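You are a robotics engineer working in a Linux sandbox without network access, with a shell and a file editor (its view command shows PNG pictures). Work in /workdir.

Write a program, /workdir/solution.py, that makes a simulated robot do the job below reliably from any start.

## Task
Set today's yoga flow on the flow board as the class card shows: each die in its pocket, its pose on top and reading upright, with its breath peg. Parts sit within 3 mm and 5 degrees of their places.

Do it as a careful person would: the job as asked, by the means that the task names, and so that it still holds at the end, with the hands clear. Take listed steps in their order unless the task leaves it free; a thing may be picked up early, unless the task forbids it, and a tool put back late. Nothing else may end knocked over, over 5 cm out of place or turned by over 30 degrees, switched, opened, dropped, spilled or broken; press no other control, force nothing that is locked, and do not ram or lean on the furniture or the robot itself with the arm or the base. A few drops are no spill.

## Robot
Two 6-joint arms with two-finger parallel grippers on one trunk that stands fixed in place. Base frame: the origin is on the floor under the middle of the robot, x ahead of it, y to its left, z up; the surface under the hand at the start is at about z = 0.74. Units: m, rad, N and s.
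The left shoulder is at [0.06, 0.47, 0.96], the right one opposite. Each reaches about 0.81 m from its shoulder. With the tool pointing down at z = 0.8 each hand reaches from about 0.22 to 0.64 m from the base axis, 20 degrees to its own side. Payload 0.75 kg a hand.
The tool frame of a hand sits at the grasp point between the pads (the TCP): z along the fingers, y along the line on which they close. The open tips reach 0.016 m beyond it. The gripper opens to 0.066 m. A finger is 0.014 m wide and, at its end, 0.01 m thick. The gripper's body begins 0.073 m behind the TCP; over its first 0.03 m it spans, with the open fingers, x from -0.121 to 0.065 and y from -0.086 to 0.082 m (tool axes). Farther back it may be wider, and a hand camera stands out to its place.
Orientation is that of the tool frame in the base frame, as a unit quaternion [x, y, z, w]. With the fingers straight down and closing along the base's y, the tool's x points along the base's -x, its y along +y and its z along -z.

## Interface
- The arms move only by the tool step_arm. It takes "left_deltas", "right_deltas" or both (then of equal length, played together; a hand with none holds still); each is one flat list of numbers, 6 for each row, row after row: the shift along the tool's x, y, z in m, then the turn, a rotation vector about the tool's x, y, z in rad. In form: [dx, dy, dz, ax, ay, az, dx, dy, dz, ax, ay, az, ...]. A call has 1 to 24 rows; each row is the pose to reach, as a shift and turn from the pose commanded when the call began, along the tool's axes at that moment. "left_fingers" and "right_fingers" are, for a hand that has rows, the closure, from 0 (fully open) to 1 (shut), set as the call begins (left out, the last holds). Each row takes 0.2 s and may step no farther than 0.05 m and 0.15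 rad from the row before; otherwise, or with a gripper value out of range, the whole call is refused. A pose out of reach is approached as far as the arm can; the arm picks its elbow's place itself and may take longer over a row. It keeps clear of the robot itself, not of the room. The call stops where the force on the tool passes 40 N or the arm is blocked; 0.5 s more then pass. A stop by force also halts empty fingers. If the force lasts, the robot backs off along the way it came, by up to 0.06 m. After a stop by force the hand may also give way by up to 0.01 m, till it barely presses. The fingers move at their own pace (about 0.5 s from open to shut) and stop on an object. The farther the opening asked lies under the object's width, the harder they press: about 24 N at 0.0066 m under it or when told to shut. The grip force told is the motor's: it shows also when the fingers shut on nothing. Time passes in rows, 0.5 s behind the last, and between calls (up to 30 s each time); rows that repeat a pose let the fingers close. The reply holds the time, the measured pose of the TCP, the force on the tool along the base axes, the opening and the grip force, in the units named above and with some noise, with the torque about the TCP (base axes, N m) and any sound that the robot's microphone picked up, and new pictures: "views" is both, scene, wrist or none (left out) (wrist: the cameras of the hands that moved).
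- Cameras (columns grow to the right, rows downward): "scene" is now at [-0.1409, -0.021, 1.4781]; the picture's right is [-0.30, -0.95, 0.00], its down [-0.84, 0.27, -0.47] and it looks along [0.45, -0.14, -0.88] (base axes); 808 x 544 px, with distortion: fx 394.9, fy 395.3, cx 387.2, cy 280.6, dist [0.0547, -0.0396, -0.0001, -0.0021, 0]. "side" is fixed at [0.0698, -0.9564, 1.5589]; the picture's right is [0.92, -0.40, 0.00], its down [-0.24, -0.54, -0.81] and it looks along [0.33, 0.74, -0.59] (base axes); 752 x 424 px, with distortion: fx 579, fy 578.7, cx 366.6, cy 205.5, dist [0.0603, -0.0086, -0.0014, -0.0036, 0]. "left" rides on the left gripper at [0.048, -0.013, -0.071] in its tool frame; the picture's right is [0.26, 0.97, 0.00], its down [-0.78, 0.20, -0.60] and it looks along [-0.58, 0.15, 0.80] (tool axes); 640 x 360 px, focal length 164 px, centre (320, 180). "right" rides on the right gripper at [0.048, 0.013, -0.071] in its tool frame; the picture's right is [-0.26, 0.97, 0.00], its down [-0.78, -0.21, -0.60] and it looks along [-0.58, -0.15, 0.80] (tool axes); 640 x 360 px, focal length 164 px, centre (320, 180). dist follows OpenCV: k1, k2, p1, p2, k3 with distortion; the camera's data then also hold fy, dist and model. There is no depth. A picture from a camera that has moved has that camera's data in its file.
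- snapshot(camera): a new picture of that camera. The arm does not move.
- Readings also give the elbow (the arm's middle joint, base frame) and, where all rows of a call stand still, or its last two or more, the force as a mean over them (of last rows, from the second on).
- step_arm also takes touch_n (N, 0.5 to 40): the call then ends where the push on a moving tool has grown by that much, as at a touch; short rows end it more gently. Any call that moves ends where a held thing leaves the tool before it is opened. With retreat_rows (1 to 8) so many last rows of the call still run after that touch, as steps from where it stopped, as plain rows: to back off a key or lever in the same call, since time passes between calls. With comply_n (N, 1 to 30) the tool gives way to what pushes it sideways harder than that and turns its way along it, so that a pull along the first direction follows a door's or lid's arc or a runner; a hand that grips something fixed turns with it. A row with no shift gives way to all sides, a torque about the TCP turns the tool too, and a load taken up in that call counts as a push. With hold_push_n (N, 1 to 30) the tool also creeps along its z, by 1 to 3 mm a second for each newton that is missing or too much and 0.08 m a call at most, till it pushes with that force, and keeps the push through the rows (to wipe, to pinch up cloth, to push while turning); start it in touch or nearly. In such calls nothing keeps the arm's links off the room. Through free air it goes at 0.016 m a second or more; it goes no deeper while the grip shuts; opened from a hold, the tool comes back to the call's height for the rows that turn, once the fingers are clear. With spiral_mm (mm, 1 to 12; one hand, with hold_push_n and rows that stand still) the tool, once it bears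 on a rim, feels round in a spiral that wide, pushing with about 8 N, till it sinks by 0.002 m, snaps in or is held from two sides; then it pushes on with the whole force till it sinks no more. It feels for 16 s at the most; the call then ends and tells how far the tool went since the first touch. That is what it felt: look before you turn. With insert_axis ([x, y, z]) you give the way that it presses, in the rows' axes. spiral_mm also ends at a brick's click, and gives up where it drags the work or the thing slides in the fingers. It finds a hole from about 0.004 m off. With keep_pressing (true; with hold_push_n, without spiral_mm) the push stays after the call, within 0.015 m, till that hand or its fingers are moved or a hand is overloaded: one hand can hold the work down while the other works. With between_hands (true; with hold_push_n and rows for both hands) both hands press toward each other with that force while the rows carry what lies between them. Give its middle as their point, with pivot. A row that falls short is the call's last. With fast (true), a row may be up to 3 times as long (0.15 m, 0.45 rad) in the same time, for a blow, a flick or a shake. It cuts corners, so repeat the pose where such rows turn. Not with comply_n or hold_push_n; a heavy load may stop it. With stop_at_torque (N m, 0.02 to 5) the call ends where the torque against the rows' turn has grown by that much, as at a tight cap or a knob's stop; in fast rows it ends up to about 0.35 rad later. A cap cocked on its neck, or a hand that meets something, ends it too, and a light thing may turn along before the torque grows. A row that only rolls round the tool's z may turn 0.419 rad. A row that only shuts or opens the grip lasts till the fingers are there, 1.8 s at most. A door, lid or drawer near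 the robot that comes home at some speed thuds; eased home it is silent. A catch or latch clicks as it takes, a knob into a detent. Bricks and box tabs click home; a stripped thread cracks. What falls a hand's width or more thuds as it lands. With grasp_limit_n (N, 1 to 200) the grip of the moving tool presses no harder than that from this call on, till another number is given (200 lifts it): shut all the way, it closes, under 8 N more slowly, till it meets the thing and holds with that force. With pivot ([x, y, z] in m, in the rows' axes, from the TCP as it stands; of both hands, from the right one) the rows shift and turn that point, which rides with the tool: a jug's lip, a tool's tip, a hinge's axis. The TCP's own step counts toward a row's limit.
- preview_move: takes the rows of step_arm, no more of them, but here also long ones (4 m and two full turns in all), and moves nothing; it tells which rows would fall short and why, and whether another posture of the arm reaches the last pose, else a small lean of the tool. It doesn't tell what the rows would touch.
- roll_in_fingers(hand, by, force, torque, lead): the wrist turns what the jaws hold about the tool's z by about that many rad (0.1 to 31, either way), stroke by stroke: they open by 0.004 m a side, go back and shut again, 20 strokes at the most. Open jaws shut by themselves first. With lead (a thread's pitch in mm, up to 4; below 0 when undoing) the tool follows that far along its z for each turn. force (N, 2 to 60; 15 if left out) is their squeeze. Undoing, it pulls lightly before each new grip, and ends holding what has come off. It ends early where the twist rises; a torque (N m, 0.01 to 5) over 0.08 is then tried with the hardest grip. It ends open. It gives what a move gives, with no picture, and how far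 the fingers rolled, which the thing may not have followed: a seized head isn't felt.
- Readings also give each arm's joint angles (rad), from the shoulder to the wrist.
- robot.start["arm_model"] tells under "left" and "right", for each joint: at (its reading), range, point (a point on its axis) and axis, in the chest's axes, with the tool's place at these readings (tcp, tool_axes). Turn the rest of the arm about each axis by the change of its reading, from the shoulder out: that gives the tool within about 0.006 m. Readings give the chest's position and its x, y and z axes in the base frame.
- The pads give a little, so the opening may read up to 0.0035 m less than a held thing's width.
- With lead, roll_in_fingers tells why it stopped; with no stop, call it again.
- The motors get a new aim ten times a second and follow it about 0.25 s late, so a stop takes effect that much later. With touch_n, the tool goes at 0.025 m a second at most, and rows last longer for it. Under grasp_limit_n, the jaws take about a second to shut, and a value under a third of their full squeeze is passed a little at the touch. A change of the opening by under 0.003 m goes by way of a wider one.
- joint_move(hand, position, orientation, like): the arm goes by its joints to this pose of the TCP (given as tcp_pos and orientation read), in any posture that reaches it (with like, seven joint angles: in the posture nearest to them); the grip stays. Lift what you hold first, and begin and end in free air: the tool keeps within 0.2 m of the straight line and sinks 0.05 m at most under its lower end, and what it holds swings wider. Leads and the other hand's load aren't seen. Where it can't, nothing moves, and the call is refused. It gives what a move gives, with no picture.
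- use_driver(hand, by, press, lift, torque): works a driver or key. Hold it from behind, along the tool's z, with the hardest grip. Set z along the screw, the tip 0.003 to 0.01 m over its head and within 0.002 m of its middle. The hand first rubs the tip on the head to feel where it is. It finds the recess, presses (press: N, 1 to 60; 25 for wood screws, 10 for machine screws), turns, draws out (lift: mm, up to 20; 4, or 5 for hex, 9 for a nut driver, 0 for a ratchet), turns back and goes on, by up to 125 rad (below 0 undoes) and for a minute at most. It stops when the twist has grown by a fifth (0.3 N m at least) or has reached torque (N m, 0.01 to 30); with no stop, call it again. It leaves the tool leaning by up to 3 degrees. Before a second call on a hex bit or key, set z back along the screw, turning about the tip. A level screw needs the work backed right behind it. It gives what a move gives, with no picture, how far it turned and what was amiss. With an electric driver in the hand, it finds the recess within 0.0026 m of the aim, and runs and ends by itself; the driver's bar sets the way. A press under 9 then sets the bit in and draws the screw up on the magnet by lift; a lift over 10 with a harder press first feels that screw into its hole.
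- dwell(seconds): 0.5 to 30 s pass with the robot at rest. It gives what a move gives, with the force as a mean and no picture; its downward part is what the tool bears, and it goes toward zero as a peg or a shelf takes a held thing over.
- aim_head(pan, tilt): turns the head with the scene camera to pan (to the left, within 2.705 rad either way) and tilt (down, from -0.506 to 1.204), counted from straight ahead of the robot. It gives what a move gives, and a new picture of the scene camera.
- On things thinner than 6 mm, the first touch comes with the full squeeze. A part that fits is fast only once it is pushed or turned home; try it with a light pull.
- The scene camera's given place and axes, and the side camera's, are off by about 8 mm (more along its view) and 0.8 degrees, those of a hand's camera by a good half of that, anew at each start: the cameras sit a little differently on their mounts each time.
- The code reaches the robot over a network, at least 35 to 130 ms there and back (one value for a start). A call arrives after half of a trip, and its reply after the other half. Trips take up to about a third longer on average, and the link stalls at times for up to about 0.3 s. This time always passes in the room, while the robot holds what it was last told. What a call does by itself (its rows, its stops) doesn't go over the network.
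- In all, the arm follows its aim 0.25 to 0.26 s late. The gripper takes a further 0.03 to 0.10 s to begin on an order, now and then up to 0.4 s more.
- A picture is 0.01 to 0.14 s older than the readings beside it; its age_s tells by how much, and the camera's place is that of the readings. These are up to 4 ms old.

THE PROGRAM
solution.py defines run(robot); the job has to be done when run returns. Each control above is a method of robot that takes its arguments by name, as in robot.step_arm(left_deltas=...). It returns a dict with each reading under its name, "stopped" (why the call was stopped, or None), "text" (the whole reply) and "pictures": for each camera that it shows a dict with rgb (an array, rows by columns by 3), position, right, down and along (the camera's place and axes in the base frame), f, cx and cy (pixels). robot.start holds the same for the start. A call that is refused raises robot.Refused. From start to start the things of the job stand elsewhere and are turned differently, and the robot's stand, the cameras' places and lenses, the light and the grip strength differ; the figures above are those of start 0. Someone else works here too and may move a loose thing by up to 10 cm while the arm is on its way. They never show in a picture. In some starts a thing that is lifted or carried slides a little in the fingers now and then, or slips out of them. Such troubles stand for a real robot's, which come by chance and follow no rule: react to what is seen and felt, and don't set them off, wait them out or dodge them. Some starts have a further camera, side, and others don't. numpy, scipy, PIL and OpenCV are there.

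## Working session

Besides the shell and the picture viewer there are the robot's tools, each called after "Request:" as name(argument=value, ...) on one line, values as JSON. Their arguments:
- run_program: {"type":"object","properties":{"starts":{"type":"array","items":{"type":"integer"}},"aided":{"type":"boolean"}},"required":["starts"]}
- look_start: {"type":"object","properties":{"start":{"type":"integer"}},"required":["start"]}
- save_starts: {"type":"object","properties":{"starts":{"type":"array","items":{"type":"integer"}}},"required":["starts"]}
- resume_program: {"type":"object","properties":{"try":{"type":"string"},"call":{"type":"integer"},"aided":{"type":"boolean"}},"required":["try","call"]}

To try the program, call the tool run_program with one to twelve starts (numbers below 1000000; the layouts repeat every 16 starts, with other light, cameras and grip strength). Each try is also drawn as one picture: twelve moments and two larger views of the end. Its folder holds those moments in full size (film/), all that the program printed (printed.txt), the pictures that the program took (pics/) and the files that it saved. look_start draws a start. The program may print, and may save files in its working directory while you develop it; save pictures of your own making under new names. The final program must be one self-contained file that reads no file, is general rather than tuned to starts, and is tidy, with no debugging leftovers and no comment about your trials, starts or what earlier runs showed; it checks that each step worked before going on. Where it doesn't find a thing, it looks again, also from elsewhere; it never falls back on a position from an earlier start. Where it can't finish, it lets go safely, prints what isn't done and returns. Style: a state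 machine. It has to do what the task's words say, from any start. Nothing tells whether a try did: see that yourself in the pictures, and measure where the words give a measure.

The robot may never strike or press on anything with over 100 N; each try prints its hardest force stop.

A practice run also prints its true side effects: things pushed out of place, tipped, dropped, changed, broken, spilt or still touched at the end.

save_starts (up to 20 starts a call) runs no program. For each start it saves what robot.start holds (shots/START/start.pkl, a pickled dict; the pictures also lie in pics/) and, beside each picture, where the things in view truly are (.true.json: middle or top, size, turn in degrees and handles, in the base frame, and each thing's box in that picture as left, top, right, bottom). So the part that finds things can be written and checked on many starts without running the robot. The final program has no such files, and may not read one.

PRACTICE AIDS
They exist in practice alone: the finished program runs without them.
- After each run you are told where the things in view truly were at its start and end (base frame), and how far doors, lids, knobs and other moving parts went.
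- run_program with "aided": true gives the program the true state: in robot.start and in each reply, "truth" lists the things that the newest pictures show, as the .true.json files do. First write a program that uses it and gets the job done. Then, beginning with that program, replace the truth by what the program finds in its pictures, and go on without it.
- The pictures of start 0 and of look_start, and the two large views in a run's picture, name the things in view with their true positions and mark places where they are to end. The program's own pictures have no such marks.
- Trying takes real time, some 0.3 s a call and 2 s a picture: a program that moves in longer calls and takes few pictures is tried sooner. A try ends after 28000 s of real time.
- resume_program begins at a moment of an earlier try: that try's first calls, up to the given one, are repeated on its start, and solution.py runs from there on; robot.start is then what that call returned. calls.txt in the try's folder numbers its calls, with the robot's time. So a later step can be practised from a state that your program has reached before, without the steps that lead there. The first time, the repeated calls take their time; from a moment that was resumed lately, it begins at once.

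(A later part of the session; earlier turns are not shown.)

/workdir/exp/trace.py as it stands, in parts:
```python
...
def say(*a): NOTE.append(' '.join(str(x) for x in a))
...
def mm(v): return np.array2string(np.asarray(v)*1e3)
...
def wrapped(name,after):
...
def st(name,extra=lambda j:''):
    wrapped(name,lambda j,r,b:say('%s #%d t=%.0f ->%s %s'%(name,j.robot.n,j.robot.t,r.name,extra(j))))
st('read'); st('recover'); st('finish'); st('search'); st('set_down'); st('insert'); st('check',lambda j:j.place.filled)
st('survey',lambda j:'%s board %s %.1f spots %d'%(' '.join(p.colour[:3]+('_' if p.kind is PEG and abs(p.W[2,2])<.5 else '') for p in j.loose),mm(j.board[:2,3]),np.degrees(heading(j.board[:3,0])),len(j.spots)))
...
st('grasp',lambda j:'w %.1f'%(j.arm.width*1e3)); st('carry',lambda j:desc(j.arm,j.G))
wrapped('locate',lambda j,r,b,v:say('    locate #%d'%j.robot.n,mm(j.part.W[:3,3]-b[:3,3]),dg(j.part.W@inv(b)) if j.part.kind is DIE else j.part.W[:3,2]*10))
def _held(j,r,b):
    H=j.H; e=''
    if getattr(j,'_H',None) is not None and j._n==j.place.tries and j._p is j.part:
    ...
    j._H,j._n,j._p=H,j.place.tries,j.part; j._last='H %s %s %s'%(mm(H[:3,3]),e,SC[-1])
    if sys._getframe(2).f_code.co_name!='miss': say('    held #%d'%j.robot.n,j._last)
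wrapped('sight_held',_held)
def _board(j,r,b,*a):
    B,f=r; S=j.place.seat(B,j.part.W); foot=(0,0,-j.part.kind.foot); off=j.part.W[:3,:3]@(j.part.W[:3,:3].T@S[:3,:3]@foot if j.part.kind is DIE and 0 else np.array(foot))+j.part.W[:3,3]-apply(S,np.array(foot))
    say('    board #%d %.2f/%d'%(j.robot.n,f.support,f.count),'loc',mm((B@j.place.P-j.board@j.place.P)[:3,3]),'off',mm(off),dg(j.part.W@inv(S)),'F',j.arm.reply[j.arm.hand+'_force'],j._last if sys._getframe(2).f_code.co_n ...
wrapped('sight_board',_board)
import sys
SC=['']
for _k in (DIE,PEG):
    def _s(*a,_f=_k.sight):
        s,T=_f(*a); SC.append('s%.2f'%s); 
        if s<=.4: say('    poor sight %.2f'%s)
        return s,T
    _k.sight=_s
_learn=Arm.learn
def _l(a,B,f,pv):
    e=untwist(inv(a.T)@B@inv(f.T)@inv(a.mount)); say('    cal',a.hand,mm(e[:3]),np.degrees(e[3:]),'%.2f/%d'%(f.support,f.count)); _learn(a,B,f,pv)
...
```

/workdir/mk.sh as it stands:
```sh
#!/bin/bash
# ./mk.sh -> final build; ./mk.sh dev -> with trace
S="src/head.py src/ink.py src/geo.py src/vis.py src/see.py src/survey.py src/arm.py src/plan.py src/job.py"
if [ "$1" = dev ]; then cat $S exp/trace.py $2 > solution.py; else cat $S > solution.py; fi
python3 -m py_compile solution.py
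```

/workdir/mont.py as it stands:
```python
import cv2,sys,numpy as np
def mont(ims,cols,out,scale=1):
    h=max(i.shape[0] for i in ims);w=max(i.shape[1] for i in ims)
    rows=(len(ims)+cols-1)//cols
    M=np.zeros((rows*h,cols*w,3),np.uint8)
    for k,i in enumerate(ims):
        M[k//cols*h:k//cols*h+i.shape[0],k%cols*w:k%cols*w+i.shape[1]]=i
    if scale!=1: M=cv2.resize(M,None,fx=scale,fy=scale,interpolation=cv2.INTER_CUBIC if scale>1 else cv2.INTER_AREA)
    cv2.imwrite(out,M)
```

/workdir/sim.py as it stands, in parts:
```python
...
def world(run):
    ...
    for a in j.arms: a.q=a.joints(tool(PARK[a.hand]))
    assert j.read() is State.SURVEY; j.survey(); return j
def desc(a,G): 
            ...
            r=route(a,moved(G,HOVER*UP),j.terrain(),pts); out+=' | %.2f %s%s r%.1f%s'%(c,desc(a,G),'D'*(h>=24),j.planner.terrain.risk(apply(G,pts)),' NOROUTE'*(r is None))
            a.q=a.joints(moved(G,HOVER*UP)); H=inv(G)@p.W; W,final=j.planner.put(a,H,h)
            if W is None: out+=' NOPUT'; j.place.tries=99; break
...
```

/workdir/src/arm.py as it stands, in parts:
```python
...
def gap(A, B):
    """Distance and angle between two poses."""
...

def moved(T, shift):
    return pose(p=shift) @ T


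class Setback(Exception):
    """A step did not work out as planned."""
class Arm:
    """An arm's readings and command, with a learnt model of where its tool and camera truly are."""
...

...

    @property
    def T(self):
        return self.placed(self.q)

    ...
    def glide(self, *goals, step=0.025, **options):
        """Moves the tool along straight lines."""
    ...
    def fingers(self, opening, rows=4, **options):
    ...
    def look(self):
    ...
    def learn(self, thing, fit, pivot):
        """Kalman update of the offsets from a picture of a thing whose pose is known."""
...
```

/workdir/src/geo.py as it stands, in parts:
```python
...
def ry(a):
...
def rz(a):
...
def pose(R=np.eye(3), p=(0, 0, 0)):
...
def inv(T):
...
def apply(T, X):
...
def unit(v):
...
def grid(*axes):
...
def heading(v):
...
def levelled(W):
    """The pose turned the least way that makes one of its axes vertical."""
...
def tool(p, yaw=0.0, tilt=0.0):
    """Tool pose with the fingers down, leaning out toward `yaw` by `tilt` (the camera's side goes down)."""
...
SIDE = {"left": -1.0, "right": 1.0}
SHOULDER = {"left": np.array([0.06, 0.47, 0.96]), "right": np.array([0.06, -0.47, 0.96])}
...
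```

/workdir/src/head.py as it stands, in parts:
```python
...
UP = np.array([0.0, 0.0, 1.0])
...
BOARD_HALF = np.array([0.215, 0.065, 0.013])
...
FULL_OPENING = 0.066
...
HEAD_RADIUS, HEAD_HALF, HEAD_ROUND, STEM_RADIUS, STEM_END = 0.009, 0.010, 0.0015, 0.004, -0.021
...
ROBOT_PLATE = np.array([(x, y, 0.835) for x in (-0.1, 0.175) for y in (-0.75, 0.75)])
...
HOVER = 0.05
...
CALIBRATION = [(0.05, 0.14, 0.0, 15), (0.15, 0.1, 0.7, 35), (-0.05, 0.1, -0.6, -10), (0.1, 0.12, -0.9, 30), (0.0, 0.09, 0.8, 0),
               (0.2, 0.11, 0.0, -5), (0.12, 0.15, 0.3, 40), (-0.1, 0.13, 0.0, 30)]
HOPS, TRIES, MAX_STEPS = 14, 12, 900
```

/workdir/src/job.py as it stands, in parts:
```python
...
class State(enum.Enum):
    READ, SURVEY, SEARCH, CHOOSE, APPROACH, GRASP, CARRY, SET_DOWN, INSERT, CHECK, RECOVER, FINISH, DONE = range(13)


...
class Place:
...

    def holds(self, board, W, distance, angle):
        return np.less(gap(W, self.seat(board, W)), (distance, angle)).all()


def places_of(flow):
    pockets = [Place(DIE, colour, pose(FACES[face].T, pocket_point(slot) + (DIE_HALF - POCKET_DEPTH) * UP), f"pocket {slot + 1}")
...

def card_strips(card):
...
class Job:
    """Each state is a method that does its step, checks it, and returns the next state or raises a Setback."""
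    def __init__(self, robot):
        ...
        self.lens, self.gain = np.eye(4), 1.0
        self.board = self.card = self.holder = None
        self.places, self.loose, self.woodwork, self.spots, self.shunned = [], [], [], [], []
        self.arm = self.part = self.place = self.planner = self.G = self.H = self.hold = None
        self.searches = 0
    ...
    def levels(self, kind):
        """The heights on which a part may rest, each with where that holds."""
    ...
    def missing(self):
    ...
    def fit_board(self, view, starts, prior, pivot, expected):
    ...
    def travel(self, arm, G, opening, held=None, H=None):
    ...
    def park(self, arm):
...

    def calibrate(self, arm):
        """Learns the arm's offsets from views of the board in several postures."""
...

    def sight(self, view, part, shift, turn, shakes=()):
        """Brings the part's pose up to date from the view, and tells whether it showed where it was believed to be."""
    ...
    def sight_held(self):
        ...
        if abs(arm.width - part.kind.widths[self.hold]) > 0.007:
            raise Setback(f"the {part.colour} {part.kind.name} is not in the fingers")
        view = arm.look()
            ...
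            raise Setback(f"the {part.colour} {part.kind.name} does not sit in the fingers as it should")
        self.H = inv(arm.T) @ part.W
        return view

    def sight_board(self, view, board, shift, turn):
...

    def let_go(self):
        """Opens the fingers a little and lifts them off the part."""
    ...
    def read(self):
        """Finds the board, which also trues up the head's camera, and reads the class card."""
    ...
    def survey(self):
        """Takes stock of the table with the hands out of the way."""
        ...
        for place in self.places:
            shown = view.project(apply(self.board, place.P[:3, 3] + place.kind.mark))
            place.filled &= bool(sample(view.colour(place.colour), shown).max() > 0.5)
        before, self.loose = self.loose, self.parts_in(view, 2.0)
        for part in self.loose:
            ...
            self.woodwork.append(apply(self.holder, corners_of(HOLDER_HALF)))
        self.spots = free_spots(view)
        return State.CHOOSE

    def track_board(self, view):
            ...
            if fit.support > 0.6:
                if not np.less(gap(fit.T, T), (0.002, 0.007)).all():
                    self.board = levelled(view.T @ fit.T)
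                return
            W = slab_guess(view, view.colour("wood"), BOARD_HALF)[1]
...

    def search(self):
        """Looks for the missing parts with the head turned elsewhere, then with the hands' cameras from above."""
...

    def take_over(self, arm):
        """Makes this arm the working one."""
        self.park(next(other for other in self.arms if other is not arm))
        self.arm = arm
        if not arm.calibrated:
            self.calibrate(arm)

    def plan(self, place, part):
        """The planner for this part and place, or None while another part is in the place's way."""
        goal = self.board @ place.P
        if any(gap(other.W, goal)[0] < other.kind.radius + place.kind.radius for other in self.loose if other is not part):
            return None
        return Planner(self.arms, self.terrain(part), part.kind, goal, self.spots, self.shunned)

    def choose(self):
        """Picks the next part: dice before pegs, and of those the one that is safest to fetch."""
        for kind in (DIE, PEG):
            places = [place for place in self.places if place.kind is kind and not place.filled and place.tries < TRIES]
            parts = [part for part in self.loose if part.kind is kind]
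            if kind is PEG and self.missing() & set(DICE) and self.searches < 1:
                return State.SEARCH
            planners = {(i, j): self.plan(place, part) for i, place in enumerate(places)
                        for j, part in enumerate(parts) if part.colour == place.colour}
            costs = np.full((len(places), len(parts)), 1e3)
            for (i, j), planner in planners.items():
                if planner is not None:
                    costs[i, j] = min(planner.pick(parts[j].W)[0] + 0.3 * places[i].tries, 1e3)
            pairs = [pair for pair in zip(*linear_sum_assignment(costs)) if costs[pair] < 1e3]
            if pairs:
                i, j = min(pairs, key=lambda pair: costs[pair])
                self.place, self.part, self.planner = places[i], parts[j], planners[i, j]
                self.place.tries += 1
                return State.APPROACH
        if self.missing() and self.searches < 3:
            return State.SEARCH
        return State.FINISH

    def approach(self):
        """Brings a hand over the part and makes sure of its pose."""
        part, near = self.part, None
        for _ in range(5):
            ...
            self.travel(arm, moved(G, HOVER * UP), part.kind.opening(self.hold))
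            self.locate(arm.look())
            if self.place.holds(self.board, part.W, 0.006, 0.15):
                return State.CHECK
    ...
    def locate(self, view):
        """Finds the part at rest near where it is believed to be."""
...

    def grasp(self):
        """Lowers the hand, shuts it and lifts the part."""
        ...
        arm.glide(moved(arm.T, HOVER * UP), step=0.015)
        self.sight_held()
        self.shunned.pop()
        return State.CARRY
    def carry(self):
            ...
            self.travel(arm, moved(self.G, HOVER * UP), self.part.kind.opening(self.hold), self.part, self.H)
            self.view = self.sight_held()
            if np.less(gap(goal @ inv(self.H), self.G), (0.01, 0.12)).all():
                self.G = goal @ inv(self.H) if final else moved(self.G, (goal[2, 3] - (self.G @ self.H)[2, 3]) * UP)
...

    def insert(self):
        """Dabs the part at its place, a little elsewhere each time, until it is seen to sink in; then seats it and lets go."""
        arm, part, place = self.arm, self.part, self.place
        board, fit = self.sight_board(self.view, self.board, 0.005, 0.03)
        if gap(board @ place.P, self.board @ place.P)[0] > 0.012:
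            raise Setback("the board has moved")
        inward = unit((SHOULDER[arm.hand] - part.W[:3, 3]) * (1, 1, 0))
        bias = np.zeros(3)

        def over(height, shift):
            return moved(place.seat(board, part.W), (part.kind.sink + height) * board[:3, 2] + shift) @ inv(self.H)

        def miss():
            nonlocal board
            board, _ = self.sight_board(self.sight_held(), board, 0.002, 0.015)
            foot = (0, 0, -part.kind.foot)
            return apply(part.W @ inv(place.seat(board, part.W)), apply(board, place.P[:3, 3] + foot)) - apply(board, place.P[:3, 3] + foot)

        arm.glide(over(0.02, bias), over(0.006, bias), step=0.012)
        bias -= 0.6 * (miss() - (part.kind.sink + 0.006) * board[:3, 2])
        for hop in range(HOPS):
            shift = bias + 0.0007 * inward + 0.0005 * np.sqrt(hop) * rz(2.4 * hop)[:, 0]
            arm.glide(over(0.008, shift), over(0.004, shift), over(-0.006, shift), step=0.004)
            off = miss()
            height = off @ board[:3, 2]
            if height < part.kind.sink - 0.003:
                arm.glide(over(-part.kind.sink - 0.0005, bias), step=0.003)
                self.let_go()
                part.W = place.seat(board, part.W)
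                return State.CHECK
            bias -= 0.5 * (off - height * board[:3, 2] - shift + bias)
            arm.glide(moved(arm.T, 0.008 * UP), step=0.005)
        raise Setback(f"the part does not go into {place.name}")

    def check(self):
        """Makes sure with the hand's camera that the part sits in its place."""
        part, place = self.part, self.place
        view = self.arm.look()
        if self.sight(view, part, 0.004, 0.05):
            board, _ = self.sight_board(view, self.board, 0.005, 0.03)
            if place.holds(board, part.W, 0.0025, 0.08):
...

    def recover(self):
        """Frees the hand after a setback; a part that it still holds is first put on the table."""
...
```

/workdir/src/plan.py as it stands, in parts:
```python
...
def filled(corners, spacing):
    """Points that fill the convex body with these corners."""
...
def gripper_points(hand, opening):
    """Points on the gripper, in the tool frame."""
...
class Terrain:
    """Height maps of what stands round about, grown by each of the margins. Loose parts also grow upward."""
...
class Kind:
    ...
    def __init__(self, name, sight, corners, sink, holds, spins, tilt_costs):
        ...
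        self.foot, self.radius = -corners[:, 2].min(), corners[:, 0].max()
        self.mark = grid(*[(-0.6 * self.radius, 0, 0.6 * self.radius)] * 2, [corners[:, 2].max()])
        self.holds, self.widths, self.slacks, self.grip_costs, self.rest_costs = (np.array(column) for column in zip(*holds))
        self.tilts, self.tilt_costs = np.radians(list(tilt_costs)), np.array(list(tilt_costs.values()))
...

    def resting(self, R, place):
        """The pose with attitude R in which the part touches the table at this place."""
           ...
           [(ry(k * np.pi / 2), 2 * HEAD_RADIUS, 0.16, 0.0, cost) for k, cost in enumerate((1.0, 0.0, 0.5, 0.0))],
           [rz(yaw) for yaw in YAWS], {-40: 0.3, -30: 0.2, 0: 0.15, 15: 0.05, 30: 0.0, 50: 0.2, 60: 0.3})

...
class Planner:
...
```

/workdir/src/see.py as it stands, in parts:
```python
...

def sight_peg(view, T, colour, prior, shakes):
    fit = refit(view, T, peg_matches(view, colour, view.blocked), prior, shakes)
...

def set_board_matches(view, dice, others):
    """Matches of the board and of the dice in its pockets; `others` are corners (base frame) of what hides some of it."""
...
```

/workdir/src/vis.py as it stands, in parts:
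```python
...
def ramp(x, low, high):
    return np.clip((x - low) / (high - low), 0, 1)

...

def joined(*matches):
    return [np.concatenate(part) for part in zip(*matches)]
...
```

View /workdir/v/a.png

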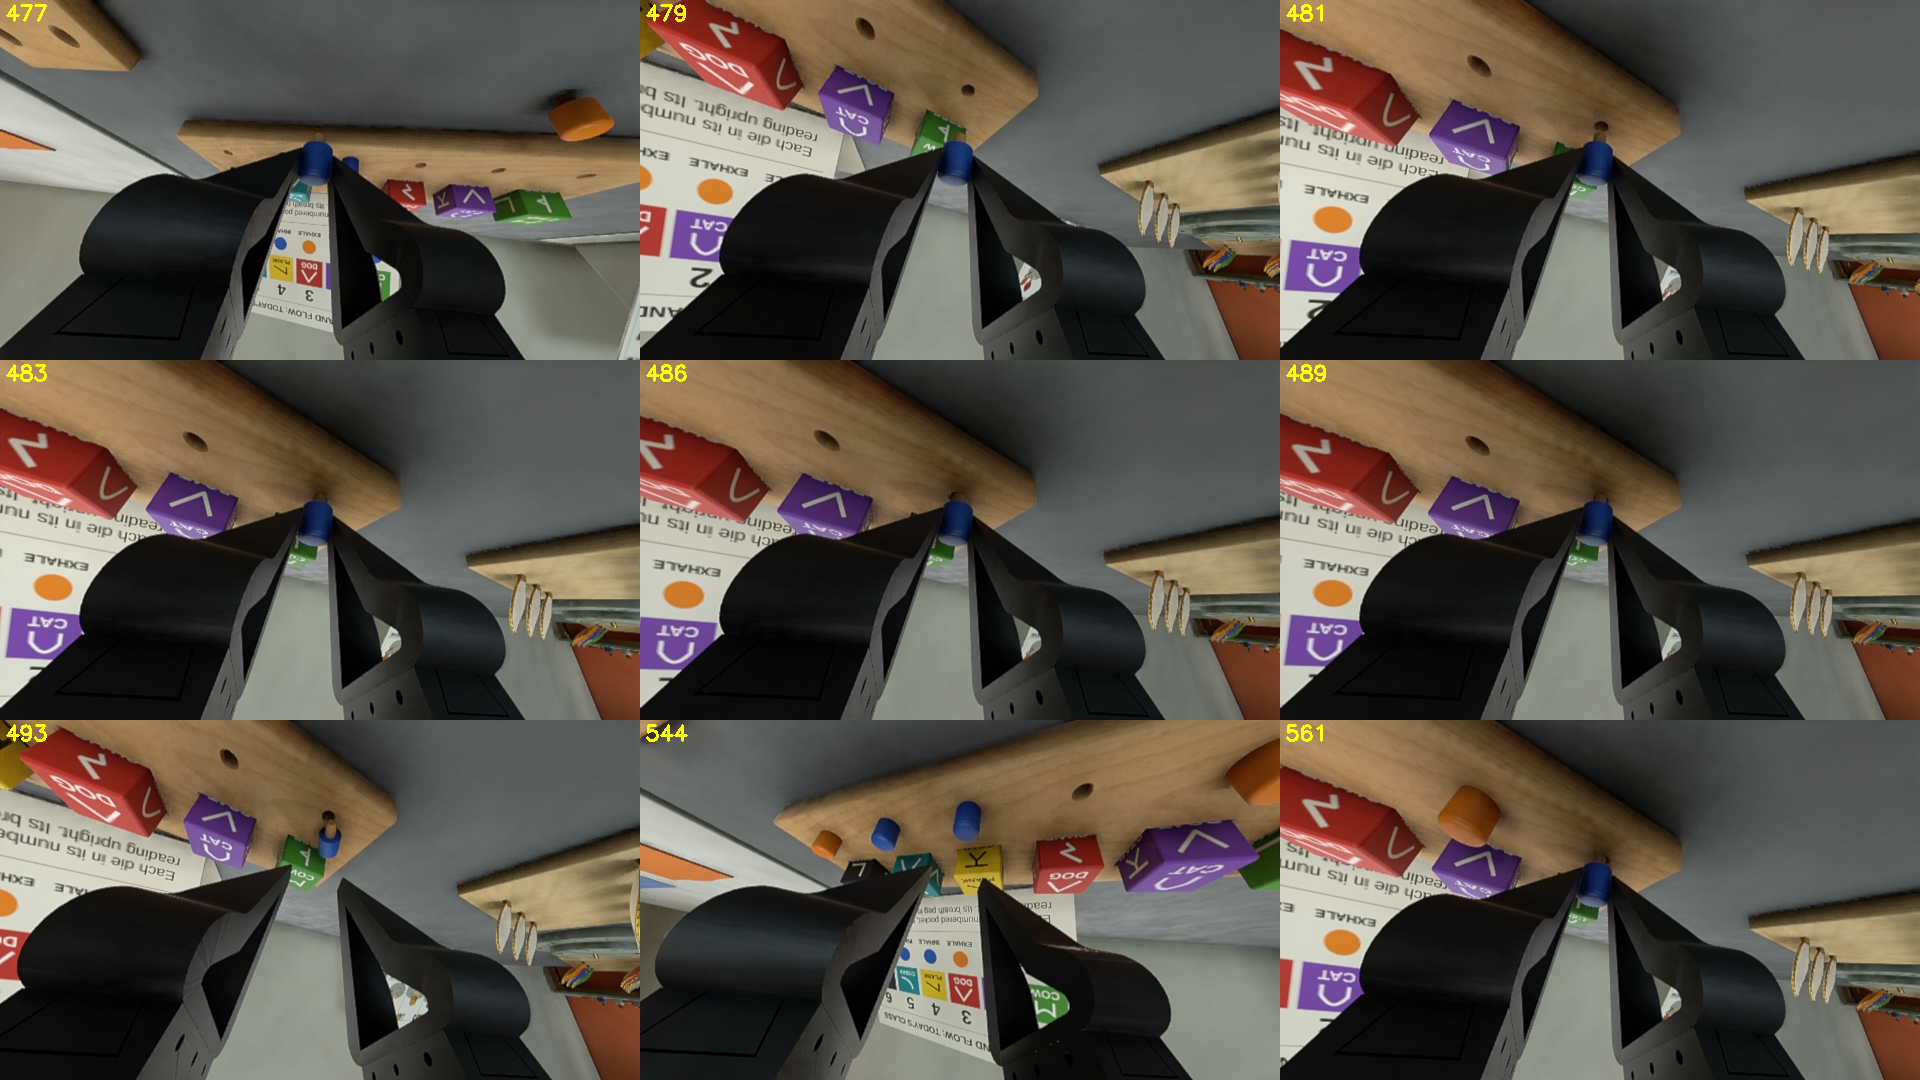

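```bash
cd /workdir && python3 - <<'E'
import glob,cv2
from mont import mont
ims=[]
for n in [477,479,481,483,486,489,411,413,415,417,432,436,438,505,507,509,511,532]:
    im=cv2.imread(glob.glob(f'runs/011_start0/pics/{n:03d}_*.png')[0])[110:200,280:355]; im=cv2.resize(im,None,fx=4,fy=4,interpolation=cv2.INTER_CUBIC); cv2.putText(im,str(n),(5,20),0,.7,(0,255,255),2); ims.append(im)
mont(ims,6,'v/a.png',1)
E
```

```text
(no output)
```

View /workdir/v/a.png

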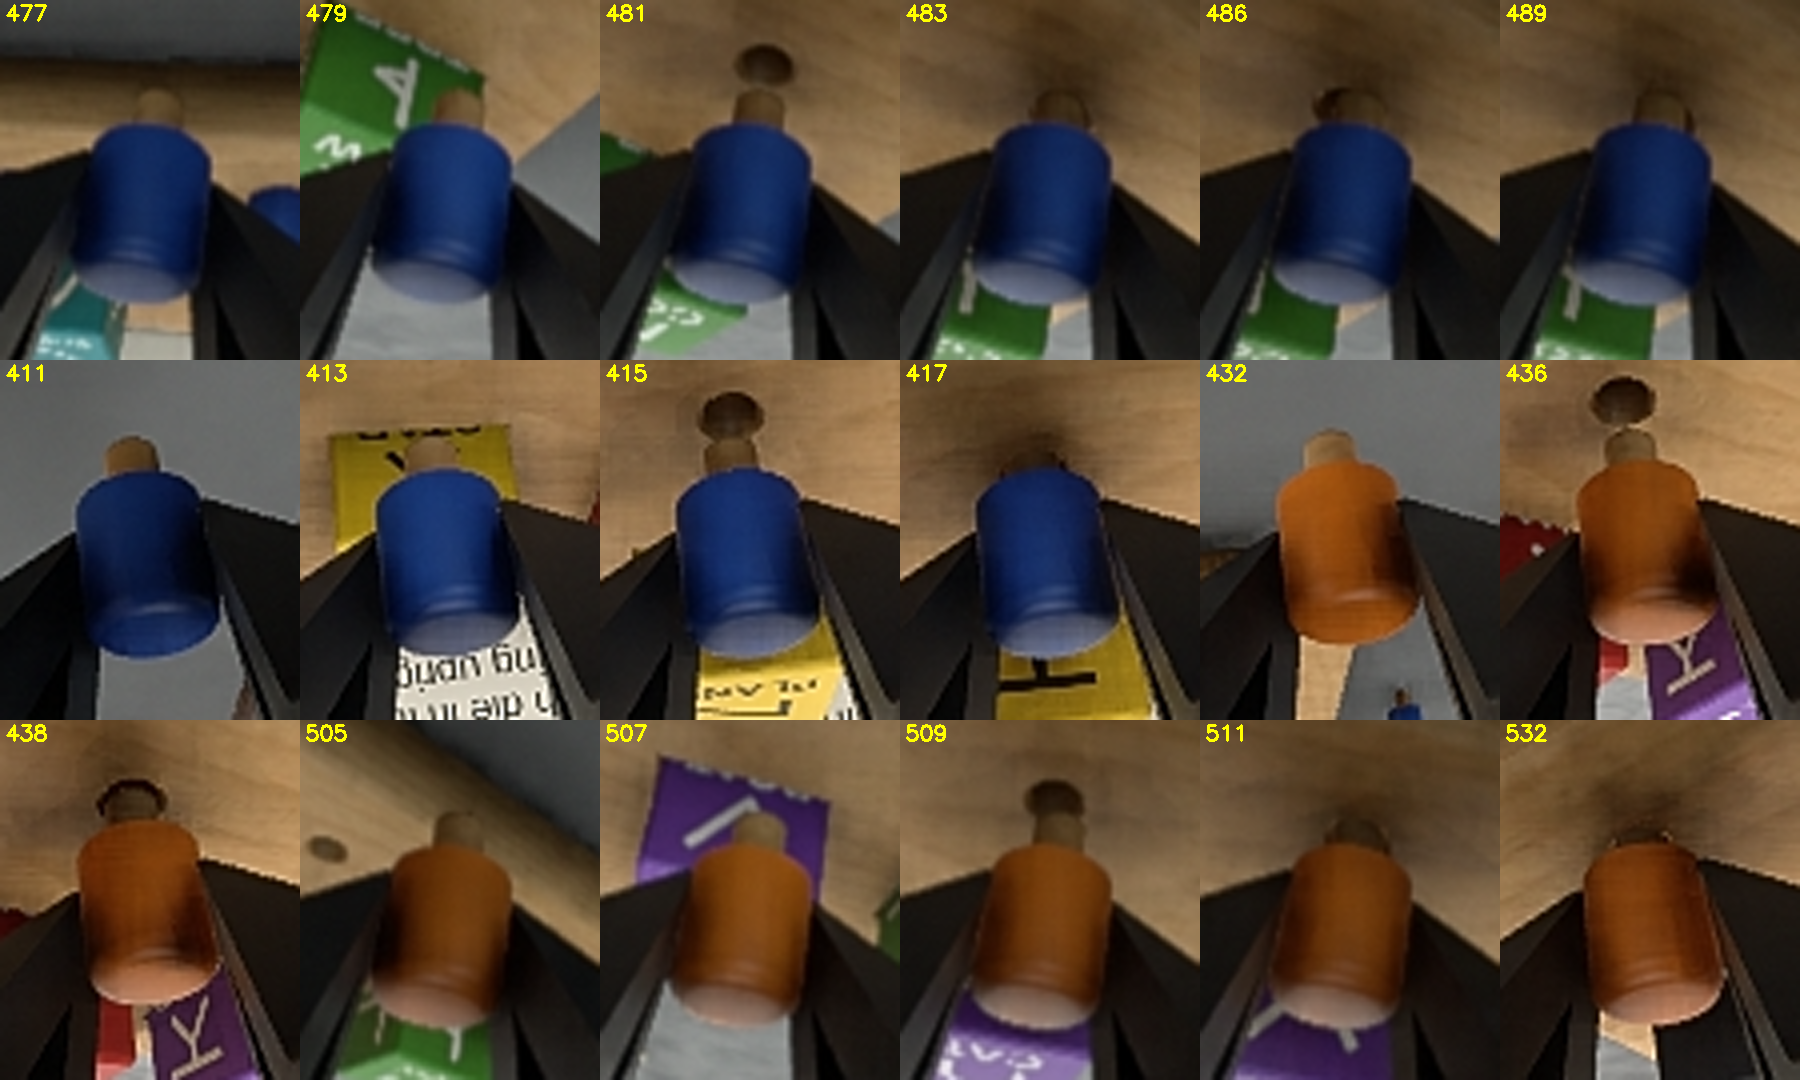

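```bash
cd /workdir && python3 - <<'E'
def sub(f,a,b,n=1):
    s=open(f).read(); assert a in s,(f,a); open(f,'w').write(s.replace(a,b) if n==0 else s.replace(a,b,n))
def between(f,a,b,new):
    s=open(f).read(); i=s.index(a); j=s.index(b,i) if b else len(s); open(f,'w').write(s[:i]+new+s[j:])
sub('src/vis.py','return np.clip((x - low) / (high - low), 0, 1)','return np.clip((x - low) / (high - low + 1e-12), 0, 1)')
sub('src/vis.py','def joined(*matches):','''def any_edges(view, T, X, along, outward, reach, mask):
    """Matches outline points to any change of colour or brightness."""
    uv, n, ahead = image_normals(view, T, X, along, outward)
    steps, lines = scan_lines(uv, n, reach)
    seen = ahead & view.clear(uv, mask)
    rgb, free = sample(view.rgb, lines), view.clear(lines, mask)
    change = np.linalg.norm(rgb[:, 2:] - rgb[:, :-2], axis=-1) / (rgb.max((1, 2))[:, None] + 10)
    offset, height = strongest(steps, change * (free[:, 2:] & free[:, :-2]), reach)
    return X[seen], (uv + offset[:, None] * n)[seen], n[seen], ramp(height, 0.04, 0.14)[seen]


def joined(*matches):''')
between('src/see.py','def sight_peg(','def set_board_matches','''def held_peg_matches(view, colour):
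    """Near by, the stem shows too, and an end of the head that is seen at a slant gleams and loses its colour."""
    def match(T, reach):
        eye = inv(T)[:3, 3]
        head = cylinder_outline(HEAD_RADIUS, -HEAD_HALF, HEAD_HALF, HEAD_ROUND, eye)
        gleams = (head[2][:, 2] * np.sign(eye[2]) > 0.3) & (abs(unit(eye)[2]) < 0.65)
        found = [colour_edges(view, T, *(part[~gleams] for part in head), reach, view.blocked, colour)]
        if reach <= 4:
            stem = cylinder_outline(STEM_RADIUS, STEM_END, -HEAD_HALF, 0.001, eye)
            behind_head = view.draw(view.blocked.copy(), apply(T, HEAD_CORNERS * 1.08))
            found += [any_edges(view, T, *stem, reach, behind_head),
                      weighted(any_edges(view, T, *(part[gleams] for part in head), reach, view.blocked), 0.6)]
        return joined(*found)
    return match


def sight_peg(view, T, colour, prior, shakes):
    fit = refit(view, T, held_peg_matches(view, colour), prior, shakes)
    return peg_score(view, fit.T, colour, solid_patches(view, colour)) * ramp(fit.support, 0.1, 0.45), fit.T


''')
sub('src/plan.py',"{-40: 0.3, -30: 0.2, 0: 0.15, 15: 0.05, 30: 0.0, 50: 0.2, 60: 0.3}","{-40: 0.4, -30: 0.3, 0: 0.2, 15: 0.05, 30: 0.0, 40: 0.1, 50: 0.3, 60: 0.5}")
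sub('src/plan.py','''    def resting(self, R, place):''','''    def gripped(self, H):
        """The pose in the tool that the closing fingers give a part: in their middle, and a peg square to them."""
        axis = unit(H[:3, 2] * (1, 0, 1))
        return pose(H[:3, :3] if len(self.spins) == 1 else ry(np.arctan2(axis[0], axis[2])), H[:3, 3] * (1, 0, 1))

    def resting(self, R, place):''')
open('src/plan.py','a').write('''

def filling_order(arms, terrain, board, places):
    """Tables by the set of filled places (a bit each) and the next place: what filling it costs, and what it costs the rest."""
    count = len(places)
    sets = np.arange(2 ** count)
    members = (sets[:, None] >> np.arange(count)) & 1
    ways = []
    for place in places:
        kind = place.kind
        costs = [(pose_cost(arm, G, kind.opening(h), terrain) + kind.tilt_costs[t] + kind.grip_costs[h], arm, G, h)
                 for h, t, G in kind.grasps(board @ place.P) for arm in arms]
        ways.append([(cost, apply(G, gripper_points(arm.hand, kind.opening(h)))) for cost, arm, G, h in costs if cost < np.inf])
    risks = [np.zeros((len(options), count)) for options in ways]
    for j, other in enumerate(places):
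        obstacle = Terrain([], [apply(board @ other.P, other.kind.corners)])
        for i, options in enumerate(ways):
            risks[i][:, j] = [min(obstacle.risk(points), 10) for _, points in options]
    step = np.zeros((len(sets), count))
    for i, options in enumerate(ways):
        step[:, i] = np.min([cost + (members * row).max(1) for (cost, _), row in zip(options, risks[i])] + [np.full(len(sets), 10)], 0)
    is_die = np.array([place.kind is DIE for place in places])
    total = step + 0.1 * np.outer(~members[:, is_die].all(1), ~is_die) + np.where(members, np.inf, 0)
    to_go = np.zeros(len(sets))
    for filled_set in sets[-2::-1]:
        total[filled_set] += to_go[filled_set | 1 << np.arange(count)]
        to_go[filled_set] = total[filled_set].min()
    return step, total - to_go[:, None]
''')
J='src/job.py'
sub(J,"READ, SURVEY, SEARCH, CHOOSE, APPROACH, GRASP, CARRY, SET_DOWN, INSERT, CHECK, RECOVER, FINISH, DONE = range(13)","READ, SURVEY, CALIBRATE, SEARCH, CHOOSE, APPROACH, GRASP, CARRY, SET_DOWN, INSERT, CHECK, RECOVER, FINISH, DONE = range(14)")
between(J,"    def holds(self","def places_of",'''    def shows_filled(self, view, board):
        T = inv(view.T) @ board @ self.P
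        if self.kind is DIE:
            return ink_score(view, T, self.colour, view.blocked) > 0.25
        return sample(view.colour(self.colour), view.pixels(apply(T, HEAD_CORNERS * 0.7))).max() > 0.5


''')
sub('src/plan.py',"        self.mark = grid(*[(-0.6 * self.radius, 0, 0.6 * self.radius)] * 2, [corners[:, 2].max()])\n","")
sub(J,'''            shown = view.project(apply(self.board, place.P[:3, 3] + place.kind.mark))
            place.filled &= bool(sample(view.colour(place.colour), shown).max() > 0.5)
''','''            place.filled = bool(place.filled and place.shows_filled(view, self.board))
''')
sub(J,"self.board = self.card = self.holder = None","self.board = self.card = self.holder = self.order = None")
sub(J,"self.arm = self.part = self.place = self.planner = self.G = self.H = self.hold = None","self.arm = self.part = self.place = self.planner = self.G = self.H = self.hold = self.view = None")
between(J,"    def calibrate(self, arm):","    def sight(self","")
between(J,"    def sight(self","    def let_go",'''    def locate(self):
        """Finds the part at rest near where it is believed to be."""
        part = self.part
        view = self.view = self.arm.look()
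        if part.kind is DIE:
            score, T = sight_die(view, inv(view.T) @ part.W, part.colour, belief(0.006, 0.1), [])
            found = [(score, view.T @ T) if score > 0.5 else find_die(view, part.colour, self.levels(DIE))]
        else:
            found = find_pegs(view, part.colour, self.levels(PEG), 0.3)
        found = [W for score, W in found if score > 0.4 and gap(W, part.W)[0] < 0.007 + part.kind.radius]
        if not found:
            raise Setback(f"the {part} is not where it was")
        part.W = levelled(found[0]) if gap(found[0], levelled(found[0]))[1] < 0.12 else found[0]

    def sight_held(self, settled=False):
        """Looks at the part in the fingers. Once its pose there is settled, only a clear slide changes it."""
        arm, part = self.arm, self.part
        if abs(arm.width - part.kind.widths[self.hold]) > 0.007:
            raise Setback(f"the {part} is not in the fingers")
        self.view = arm.look()
        slides = grid((-0.006, 0, 0.006), [0], (-0.006, 0, 0.006), [0], (-0.3, 0, 0.3), [0]) @ np.kron(np.eye(2), arm.mount[:3, :3])
        prior = belief((0.004, 0.0015, 0.004), (0.04, 0.08, 0.04), arm.mount[:3, :3].T)
        score, T = part.kind.sight(self.view, inv(arm.mount) @ self.H, part.colour, prior, slides)
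        if score < 0.35:
            raise Setback(f"the {part} does not sit in the fingers as it should")
        if not settled or not close(arm.mount @ T, self.H, 0.0025, 0.08):
            self.H = arm.mount @ T
        part.W = arm.T @ self.H

    def sight_board(self, board, shift, turn):
        """The board's pose as the hand's last picture has it."""
        T = inv(self.view.T) @ board
        fit = self.fit_board(self.view, [T], belief(shift, turn), inv(self.arm.mount)[:3, 3], T)
        if fit.support < 0.25 or fit.count < 20:
            raise Setback("the board does not show where it was")
        return self.view.T @ fit.T

''')
sub(J,'''    @property
    def corners(self):''','''    def __str__(self):
        return f"{self.colour} {self.kind.name}"

    @property
    def corners(self):''')
sub(J,"{part.colour} {part.kind.name}","{part}",0)
sub('src/arm.py','def moved(T, shift):','''def close(A, B, distance, angle):
    return bool(np.less(gap(A, B), (distance, angle)).all())


def moved(T, shift):''')
sub(J,'''        self.spots = free_spots(view)
        return State.CHOOSE
''','''        self.spots = free_spots(view)
        return State.CHOOSE if all(arm.calibrated for arm in self.arms) else State.CALIBRATE
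''')
sub(J,'''                if not np.less(gap(fit.T, T), (0.002, 0.007)).all():
                    self.board = levelled(view.T @ fit.T)
''','''                if not close(fit.T, T, 0.002, 0.007):
                    self.board, self.order = levelled(view.T @ fit.T), None
''')
sub(J,"    def search(self):",'''    def calibrate(self):
        """Learns each arm's offsets from its views of the board in several postures."""
        terrain = self.terrain()
        for arm in [arm for arm in self.arms if not arm.calibrated]:
            self.take_over(arm)
            along = self.board[:3, 0] * np.sign(self.board[1, 0]) * -SIDE[arm.hand]
            good = 0
            for u, height, yaw, tilt in CALIBRATION:
                p = self.board[:3, 3] + u * along + (-0.07, 0, height)
                G = tool(p, heading(p - SHOULDER[arm.hand]) / 2 + yaw, np.radians(tilt))
                if good < 4 and pose_cost(arm, moved(G, -0.03 * UP), FULL_OPENING, terrain) < 1:
                    self.travel(arm, G, FULL_OPENING)
                    view = arm.look()
                    T, pivot = inv(view.T) @ self.board, inv(arm.mount)[:3, 3]
                    starts = likely_turns(view, T, pivot, 0.11) if good < 2 else [T]
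                    fit = self.fit_board(view, starts, belief(0.012, 0.08), pivot, T)
                    if fit.support > 0.6:
                        arm.learn(self.board, fit, pivot)
                        good += 1
            if good < 2:
                raise Setback(f"the {arm.hand} hand does not make out the board")
            arm.calibrated = True
        return State.CHOOSE

    def search(self):''')
between(J,"    def take_over(","    def grasp(",'''    def take_over(self, arm):
        """Makes this arm the working one."""
        self.park(next(other for other in self.arms if other is not arm))
        self.arm = arm

    def partners(self):
        """For each open place its loose part, if seen: pegs go where one arm can take them, and stay where they sit."""
        def cost(place, part):
            ends = np.array([part.W[:3, 3], (self.board @ place.P)[:3, 3]])
            stretch = min((np.maximum(np.linalg.norm(ends - SHOULDER[hand], axis=1) - 0.6, 0) ** 2).sum() for hand in SIDE)
            return 100 * (place.colour != part.colour) + stretch - (np.linalg.norm(ends[0] - ends[1]) < 0.008)

        places = [place for place in self.places if not place.filled]
        costs = np.reshape([cost(place, part) for place in places for part in self.loose], (len(places), len(self.loose)))
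        return {places[i]: self.loose[j] for i, j in zip(*linear_sum_assignment(costs)) if costs[i, j] < 50}

    def choose(self):
        """Picks the next place: one that leaves room for the others, and whose part is easy to fetch as things stand."""
        if self.missing() and self.searches < 1:
            return State.SEARCH
        if self.order is None:
            bare = Terrain([ROBOT_PLATE, apply(self.board, corners_of(BOARD_HALF))] + card_strips(self.card), [])
            self.order = filling_order(self.arms, bare, self.board, self.places)
        step, regret = (table[sum(place.filled << i for i, place in enumerate(self.places))] for table in self.order)
        regret = regret + [0.4 * place.tries for place in self.places]
        partners, best = self.partners(), np.inf
        for i in np.argsort(regret):
            place = self.places[i]
            part, goal = partners.get(place), self.board @ place.P
            if part is None or place.tries >= TRIES or best < regret[i] + 0.35 or any(
                    gap(other.W, goal)[0] < other.kind.radius + place.kind.radius for other in self.loose if other is not part):
                continue
            planner = Planner(self.arms, self.terrain(part), part.kind, goal, self.spots, self.shunned)
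            overturn = np.arccos(np.clip(part.W[2, :3] @ goal[2, :3], -1, 1))
            excess = regret[i] + max(planner.pick(part.W)[0] - step[i] - overturn, 0)
            if excess < best:
                best, self.place, self.part, self.planner = excess, place, part, planner
        if best < np.inf:
            self.place.tries += 1
            return State.APPROACH
        return State.SEARCH if self.missing() and self.searches < 3 else State.FINISH

    def approach(self):
        """Brings a hand over the part and makes sure of its pose."""
        part, near = self.part, None
        for _ in range(5):
            cost, arm, G, self.hold = self.planner.pick(part.W, near)
            if cost == np.inf:
                raise Setback(f"no way to grip the {part}")
            self.G = G
            if near is not None and arm is near[0] and close(G, near[1], 0.012, 0.25):
                return State.GRASP
            self.take_over(arm)
            self.travel(arm, moved(G, HOVER * UP), part.kind.opening(self.hold))
            self.locate()
            near = (arm, G)
            if self.is_seated():
                return State.SURVEY
        raise Setback(f"the {part} does not keep its place")

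    def is_seated(self):
        """Whether the part, as just seen, sits in its place; if so, the place is filled. Depth is seen less well than the rest."""
        part, place = self.part, self.place
        if gap(part.W, self.board @ place.P)[0] > 0.012:
            return False
        seat = place.seat(self.sight_board(self.board, 0.005, 0.03), part.W)
        miss, ray = part.W[:3, 3] - seat[:3, 3], unit(seat[:3, 3] - self.view.T[:3, 3])
        if abs(miss @ ray) < 0.006 and np.linalg.norm(np.cross(miss, ray)) < 0.0025 and gap(part.W, seat)[1] < 0.09:
            place.filled, self.searches = True, 0
            self.loose.remove(part)
        return place.filled

''')
sub(J,'''        self.H = inv(arm.T) @ part.W
        self.H[1, 3] = 0.0
''','''        self.H = part.kind.gripped(inv(arm.T) @ part.W)
''')
sub(J,'''            self.view = self.sight_held()
            if np.less(gap(goal @ inv(self.H), self.G), (0.01, 0.12)).all():''','''            self.sight_held()
            if close(goal @ inv(self.H), self.G, 0.01, 0.12):''')
sub(J,"        self.locate(arm.look())\n        self.place.tries += 0.5","        self.locate()\n        self.place.tries += 0.25")
between(J,"    def insert(self):","    def recover(",'''    def insert(self):
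        """Dabs the part at its place, each time corrected by the last miss, until it sinks in; then seats it and lets go."""
        arm, part, place, sink = self.arm, self.part, self.place, self.part.kind.sink
        board = self.sight_board(self.board, 0.005, 0.03)
        if gap(board @ place.P, self.board @ place.P)[0] > 0.012:
            raise Setback("the board has moved")
        bias = np.zeros(3)

        def over(height, shift):
            """The tool's pose with the part's foot so high over the rim."""
            return moved(place.seat(board, arm.T @ self.H), (sink + height) * board[:3, 2] + shift) @ inv(self.H)

        def felt_depth():
            return (over(0, bias)[:3, 3] - arm.T[:3, 3]) @ board[:3, 2]

        def seen_miss():
            """From the middle of the rim to the part's foot."""
            nonlocal board
            self.sight_held(settled=True)
            board = self.sight_board(board, 0.002, 0.015)
            rim = moved(board @ place.P, (sink - part.kind.foot) * board[:3, 2])[:3, 3]
            return apply(part.W @ inv(place.seat(board, part.W)), rim - sink * board[:3, 2]) - rim

        arm.glide(over(0.025, bias), over(0.008, bias), step=0.012)
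        bias -= 0.6 * (seen_miss() - 0.008 * board[:3, 2])
        inward = unit((SHOULDER[arm.hand] - part.W[:3, 3]) * (1, 1, 0))
        for hop in range(HOPS):
            dither = 0.0006 * inward + 0.0004 * np.sqrt(hop) * rz(2.4 * hop)[:, 0]
            arm.glide(*(over(height, bias + dither) for height in (0.008, 0.004, -0.006)), step=0.004)
            if felt_depth() > 0.003:
                arm.glide(over(-sink - 0.001, bias), step=0.003)
            depth, miss = felt_depth(), seen_miss()
            height = miss @ board[:3, 2]
            if depth > 0.006 and height < -0.006:
                self.let_go()
                part.W = place.seat(board, part.W)
                return State.CHECK
            if part.kind is PEG and height > -0.006:
                ray = part.W[:3, 3] - self.view.T[:3, 3]
                miss = miss - ray * (height + 0.0003) / (ray @ board[:3, 2])
            bias -= 0.55 * (miss - dither) * (1, 1, 0) + np.clip(depth - 0.001, -0.002, 0.002) * UP
            arm.glide(moved(arm.T, (0.008 + max(depth, 0)) * UP), step=0.005)
        raise Setback(f"the {part} does not go into {place.name}")

    def check(self):
        self.locate()
        if not self.is_seated():
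            print(f"CHECK: the {self.part} does not sit in {self.place.name}")
        return State.SURVEY

''')
T='exp/trace.py'
sub(T,"st('read');","st('read'); st('calibrate');")
sub(T,"wrapped('locate',lambda j,r,b,v:","wrapped('locate',lambda j,r,b:")
sub(T,"def _held(j,r,b):","def _held(j,r,b,*a):")
sub(T,"H=j.H; e=''","H=j.arm.mount@ST[-1]; e=''")
sub(T,"s,T=_f(*a); SC.append('s%.2f'%s);","s,T=_f(*a); SC.append('s%.2f'%s); ST.append(T)")
sub(T,"SC=['']","SC=['']; ST=[]")
sub(T,"!='miss'","!='seen_miss'"); sub(T,"=='miss'","=='seen_miss'")
sub(T,"    B,f=r; S=","    B=r; f=FB[-1]; S=")
sub(T,"import sys\n","""import sys
FB=[]; _fb=Job.fit_board
def _f2(j,*a): FB.append(_fb(j,*a)); return FB[-1]
Job.fit_board=_f2
_glide=Arm.glide
def _g(a,*goals,**k):
    _glide(a,*goals,**k)
    if sys._getframe(1).f_code.co_name in ('insert','grasp','set_down'): say('      glide #%d'%a.robot.n,'lag',mm(a.T[:3,3]-goals[-1][:3,3]),'z %.1f'%(a.T[2,3]*1e3))
Arm.glide=_g
""")
s=open('sim.py').read().replace("j.survey(); return j","j.survey(); return j").replace("H=inv(G)@p.W;","H=p.kind.gripped(inv(G)@p.W);"); open('sim.py','w').write(s)
E
./mk.sh dev; (OMP_NUM_THREADS=1 python3 sim.py 'runs/008_*' > v/simA.txt 2>&1 &) ; OMP_NUM_THREADS=1 python3 sim.py 'runs/010_*' > v/simB.txt 2>&1; sleep 20;  cat v/simA.txt v/simB.txt | grep -E "layout|undone|NO|r0.7|r2.5|D r|rinf|Error"
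```

```text
layout 2 spots 9 parts 12
  pocket 6  black  | 3.19 R(90,15) r0.0 > R(29,15) r0.0 s0.01 [0] | 2.18 R(120,45) r0.0 > R(14,-30) r0.0 s0.01 [14] | 0.78 R(105,30) r0.0 > R(2,30) r0.7 s0.02
  pocket 4  yellow | 2.81 L(-67,15) r0.0 > L(-45,15) r0.0 s0.00 [0] | 1.79 L(0,45)D r0.0 > L(-42,45) r0.0 s0.12
  pocket 3  red    | 2.30 R(113,45) r0.0 > R(89,-30) r0.0 s0.01 [14] | 0.93 L(0,45) r0.0 > L(2,45) r0.7 s0.06
  hole 3    orange | 1.57 R(132,50) r0.0 > R(62,50) r0.7 sinf
  undone [] grasps 18 52s
layout 5 spots 9 parts 12
  undone [] grasps 17 44s
layout 8 spots 9 parts 12
  undone [] grasps 16 30s
layout 10 spots 9 parts 12
  pocket 5  teal   | 3.23 L(60,55) r0.0 > L(75,-35) r0.0 s0.04 [0] | 2.04 L(30,45)D r0.2 > L(-48,45) r0.0 s0.12
  pocket 4  yellow | 1.14 L(-159,-30) r0.0 > L(176,-30) r0.7 s0.09
  undone [] grasps 17 39s
layout 11 spots 9 parts 12
  pocket 4  yellow | 0.80 L(-127,30) r0.0 > L(-4,30) r0.7 s0.02
  pocket 6  black  | 3.95 L(3,0) r0.0 > L(-45,0) r0.0 s0.00 [0] | 2.90 L(-45,-30) r0.0 > L(-30,45) r0.0 s0.05 [14] | 1.57 R(-74,30)D r0.0 > R(40,30) r0.0 s0.00
  undone [] grasps 17 40s
layout 12 spots 8 parts 12
  pocket 4  yellow | 0.78 L(68,30) r0.0 > L(3,30) r0.7 s0.02
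  undone ['pocket 6'] grasps 16 75s
layout 13 spots 5 parts 12
  pocket 5  teal   | 3.32 L(-98,-15) r0.0 > L(45,45) r0.0 s0.07 [28] | 1.59 L(-179,31)D r0.0 > L(-34,30) r0.0 s0.01
  undone ['pocket 6'] grasps 15 41s
layout 15 spots 6 parts 12
  pocket 5  teal   | 3.21 L(-121,-30) r0.0 > L(90,60) r0.0 s0.10 [0] | 1.82 L(-135,45)D r0.0 > L(-46,45) r0.0 s0.13
  pocket 4  yellow | 1.57 L(-114,30)D r0.0 > L(-46,30) r0.0 s0.00
  pocket 3  red    | 2.33 L(-73,-15) r0.0 > L(119,55) r0.0 s0.09 [19] | 0.80 L(-149,30) r0.0 > L(-1,30) r0.7 s0.02
  pocket 6  black  | 4.24 L(-76,15) r0.0 > L(-45,15) r0.0 s0.00 [0] | 3.23 L(-135,55) r0.0 > L(-135,-35) r0.0 s0.03 [0] | 1.85 R(0,45)D r0.0 > R(43,45) r0.0 s0.17
  undone [] grasps 18 48s
```

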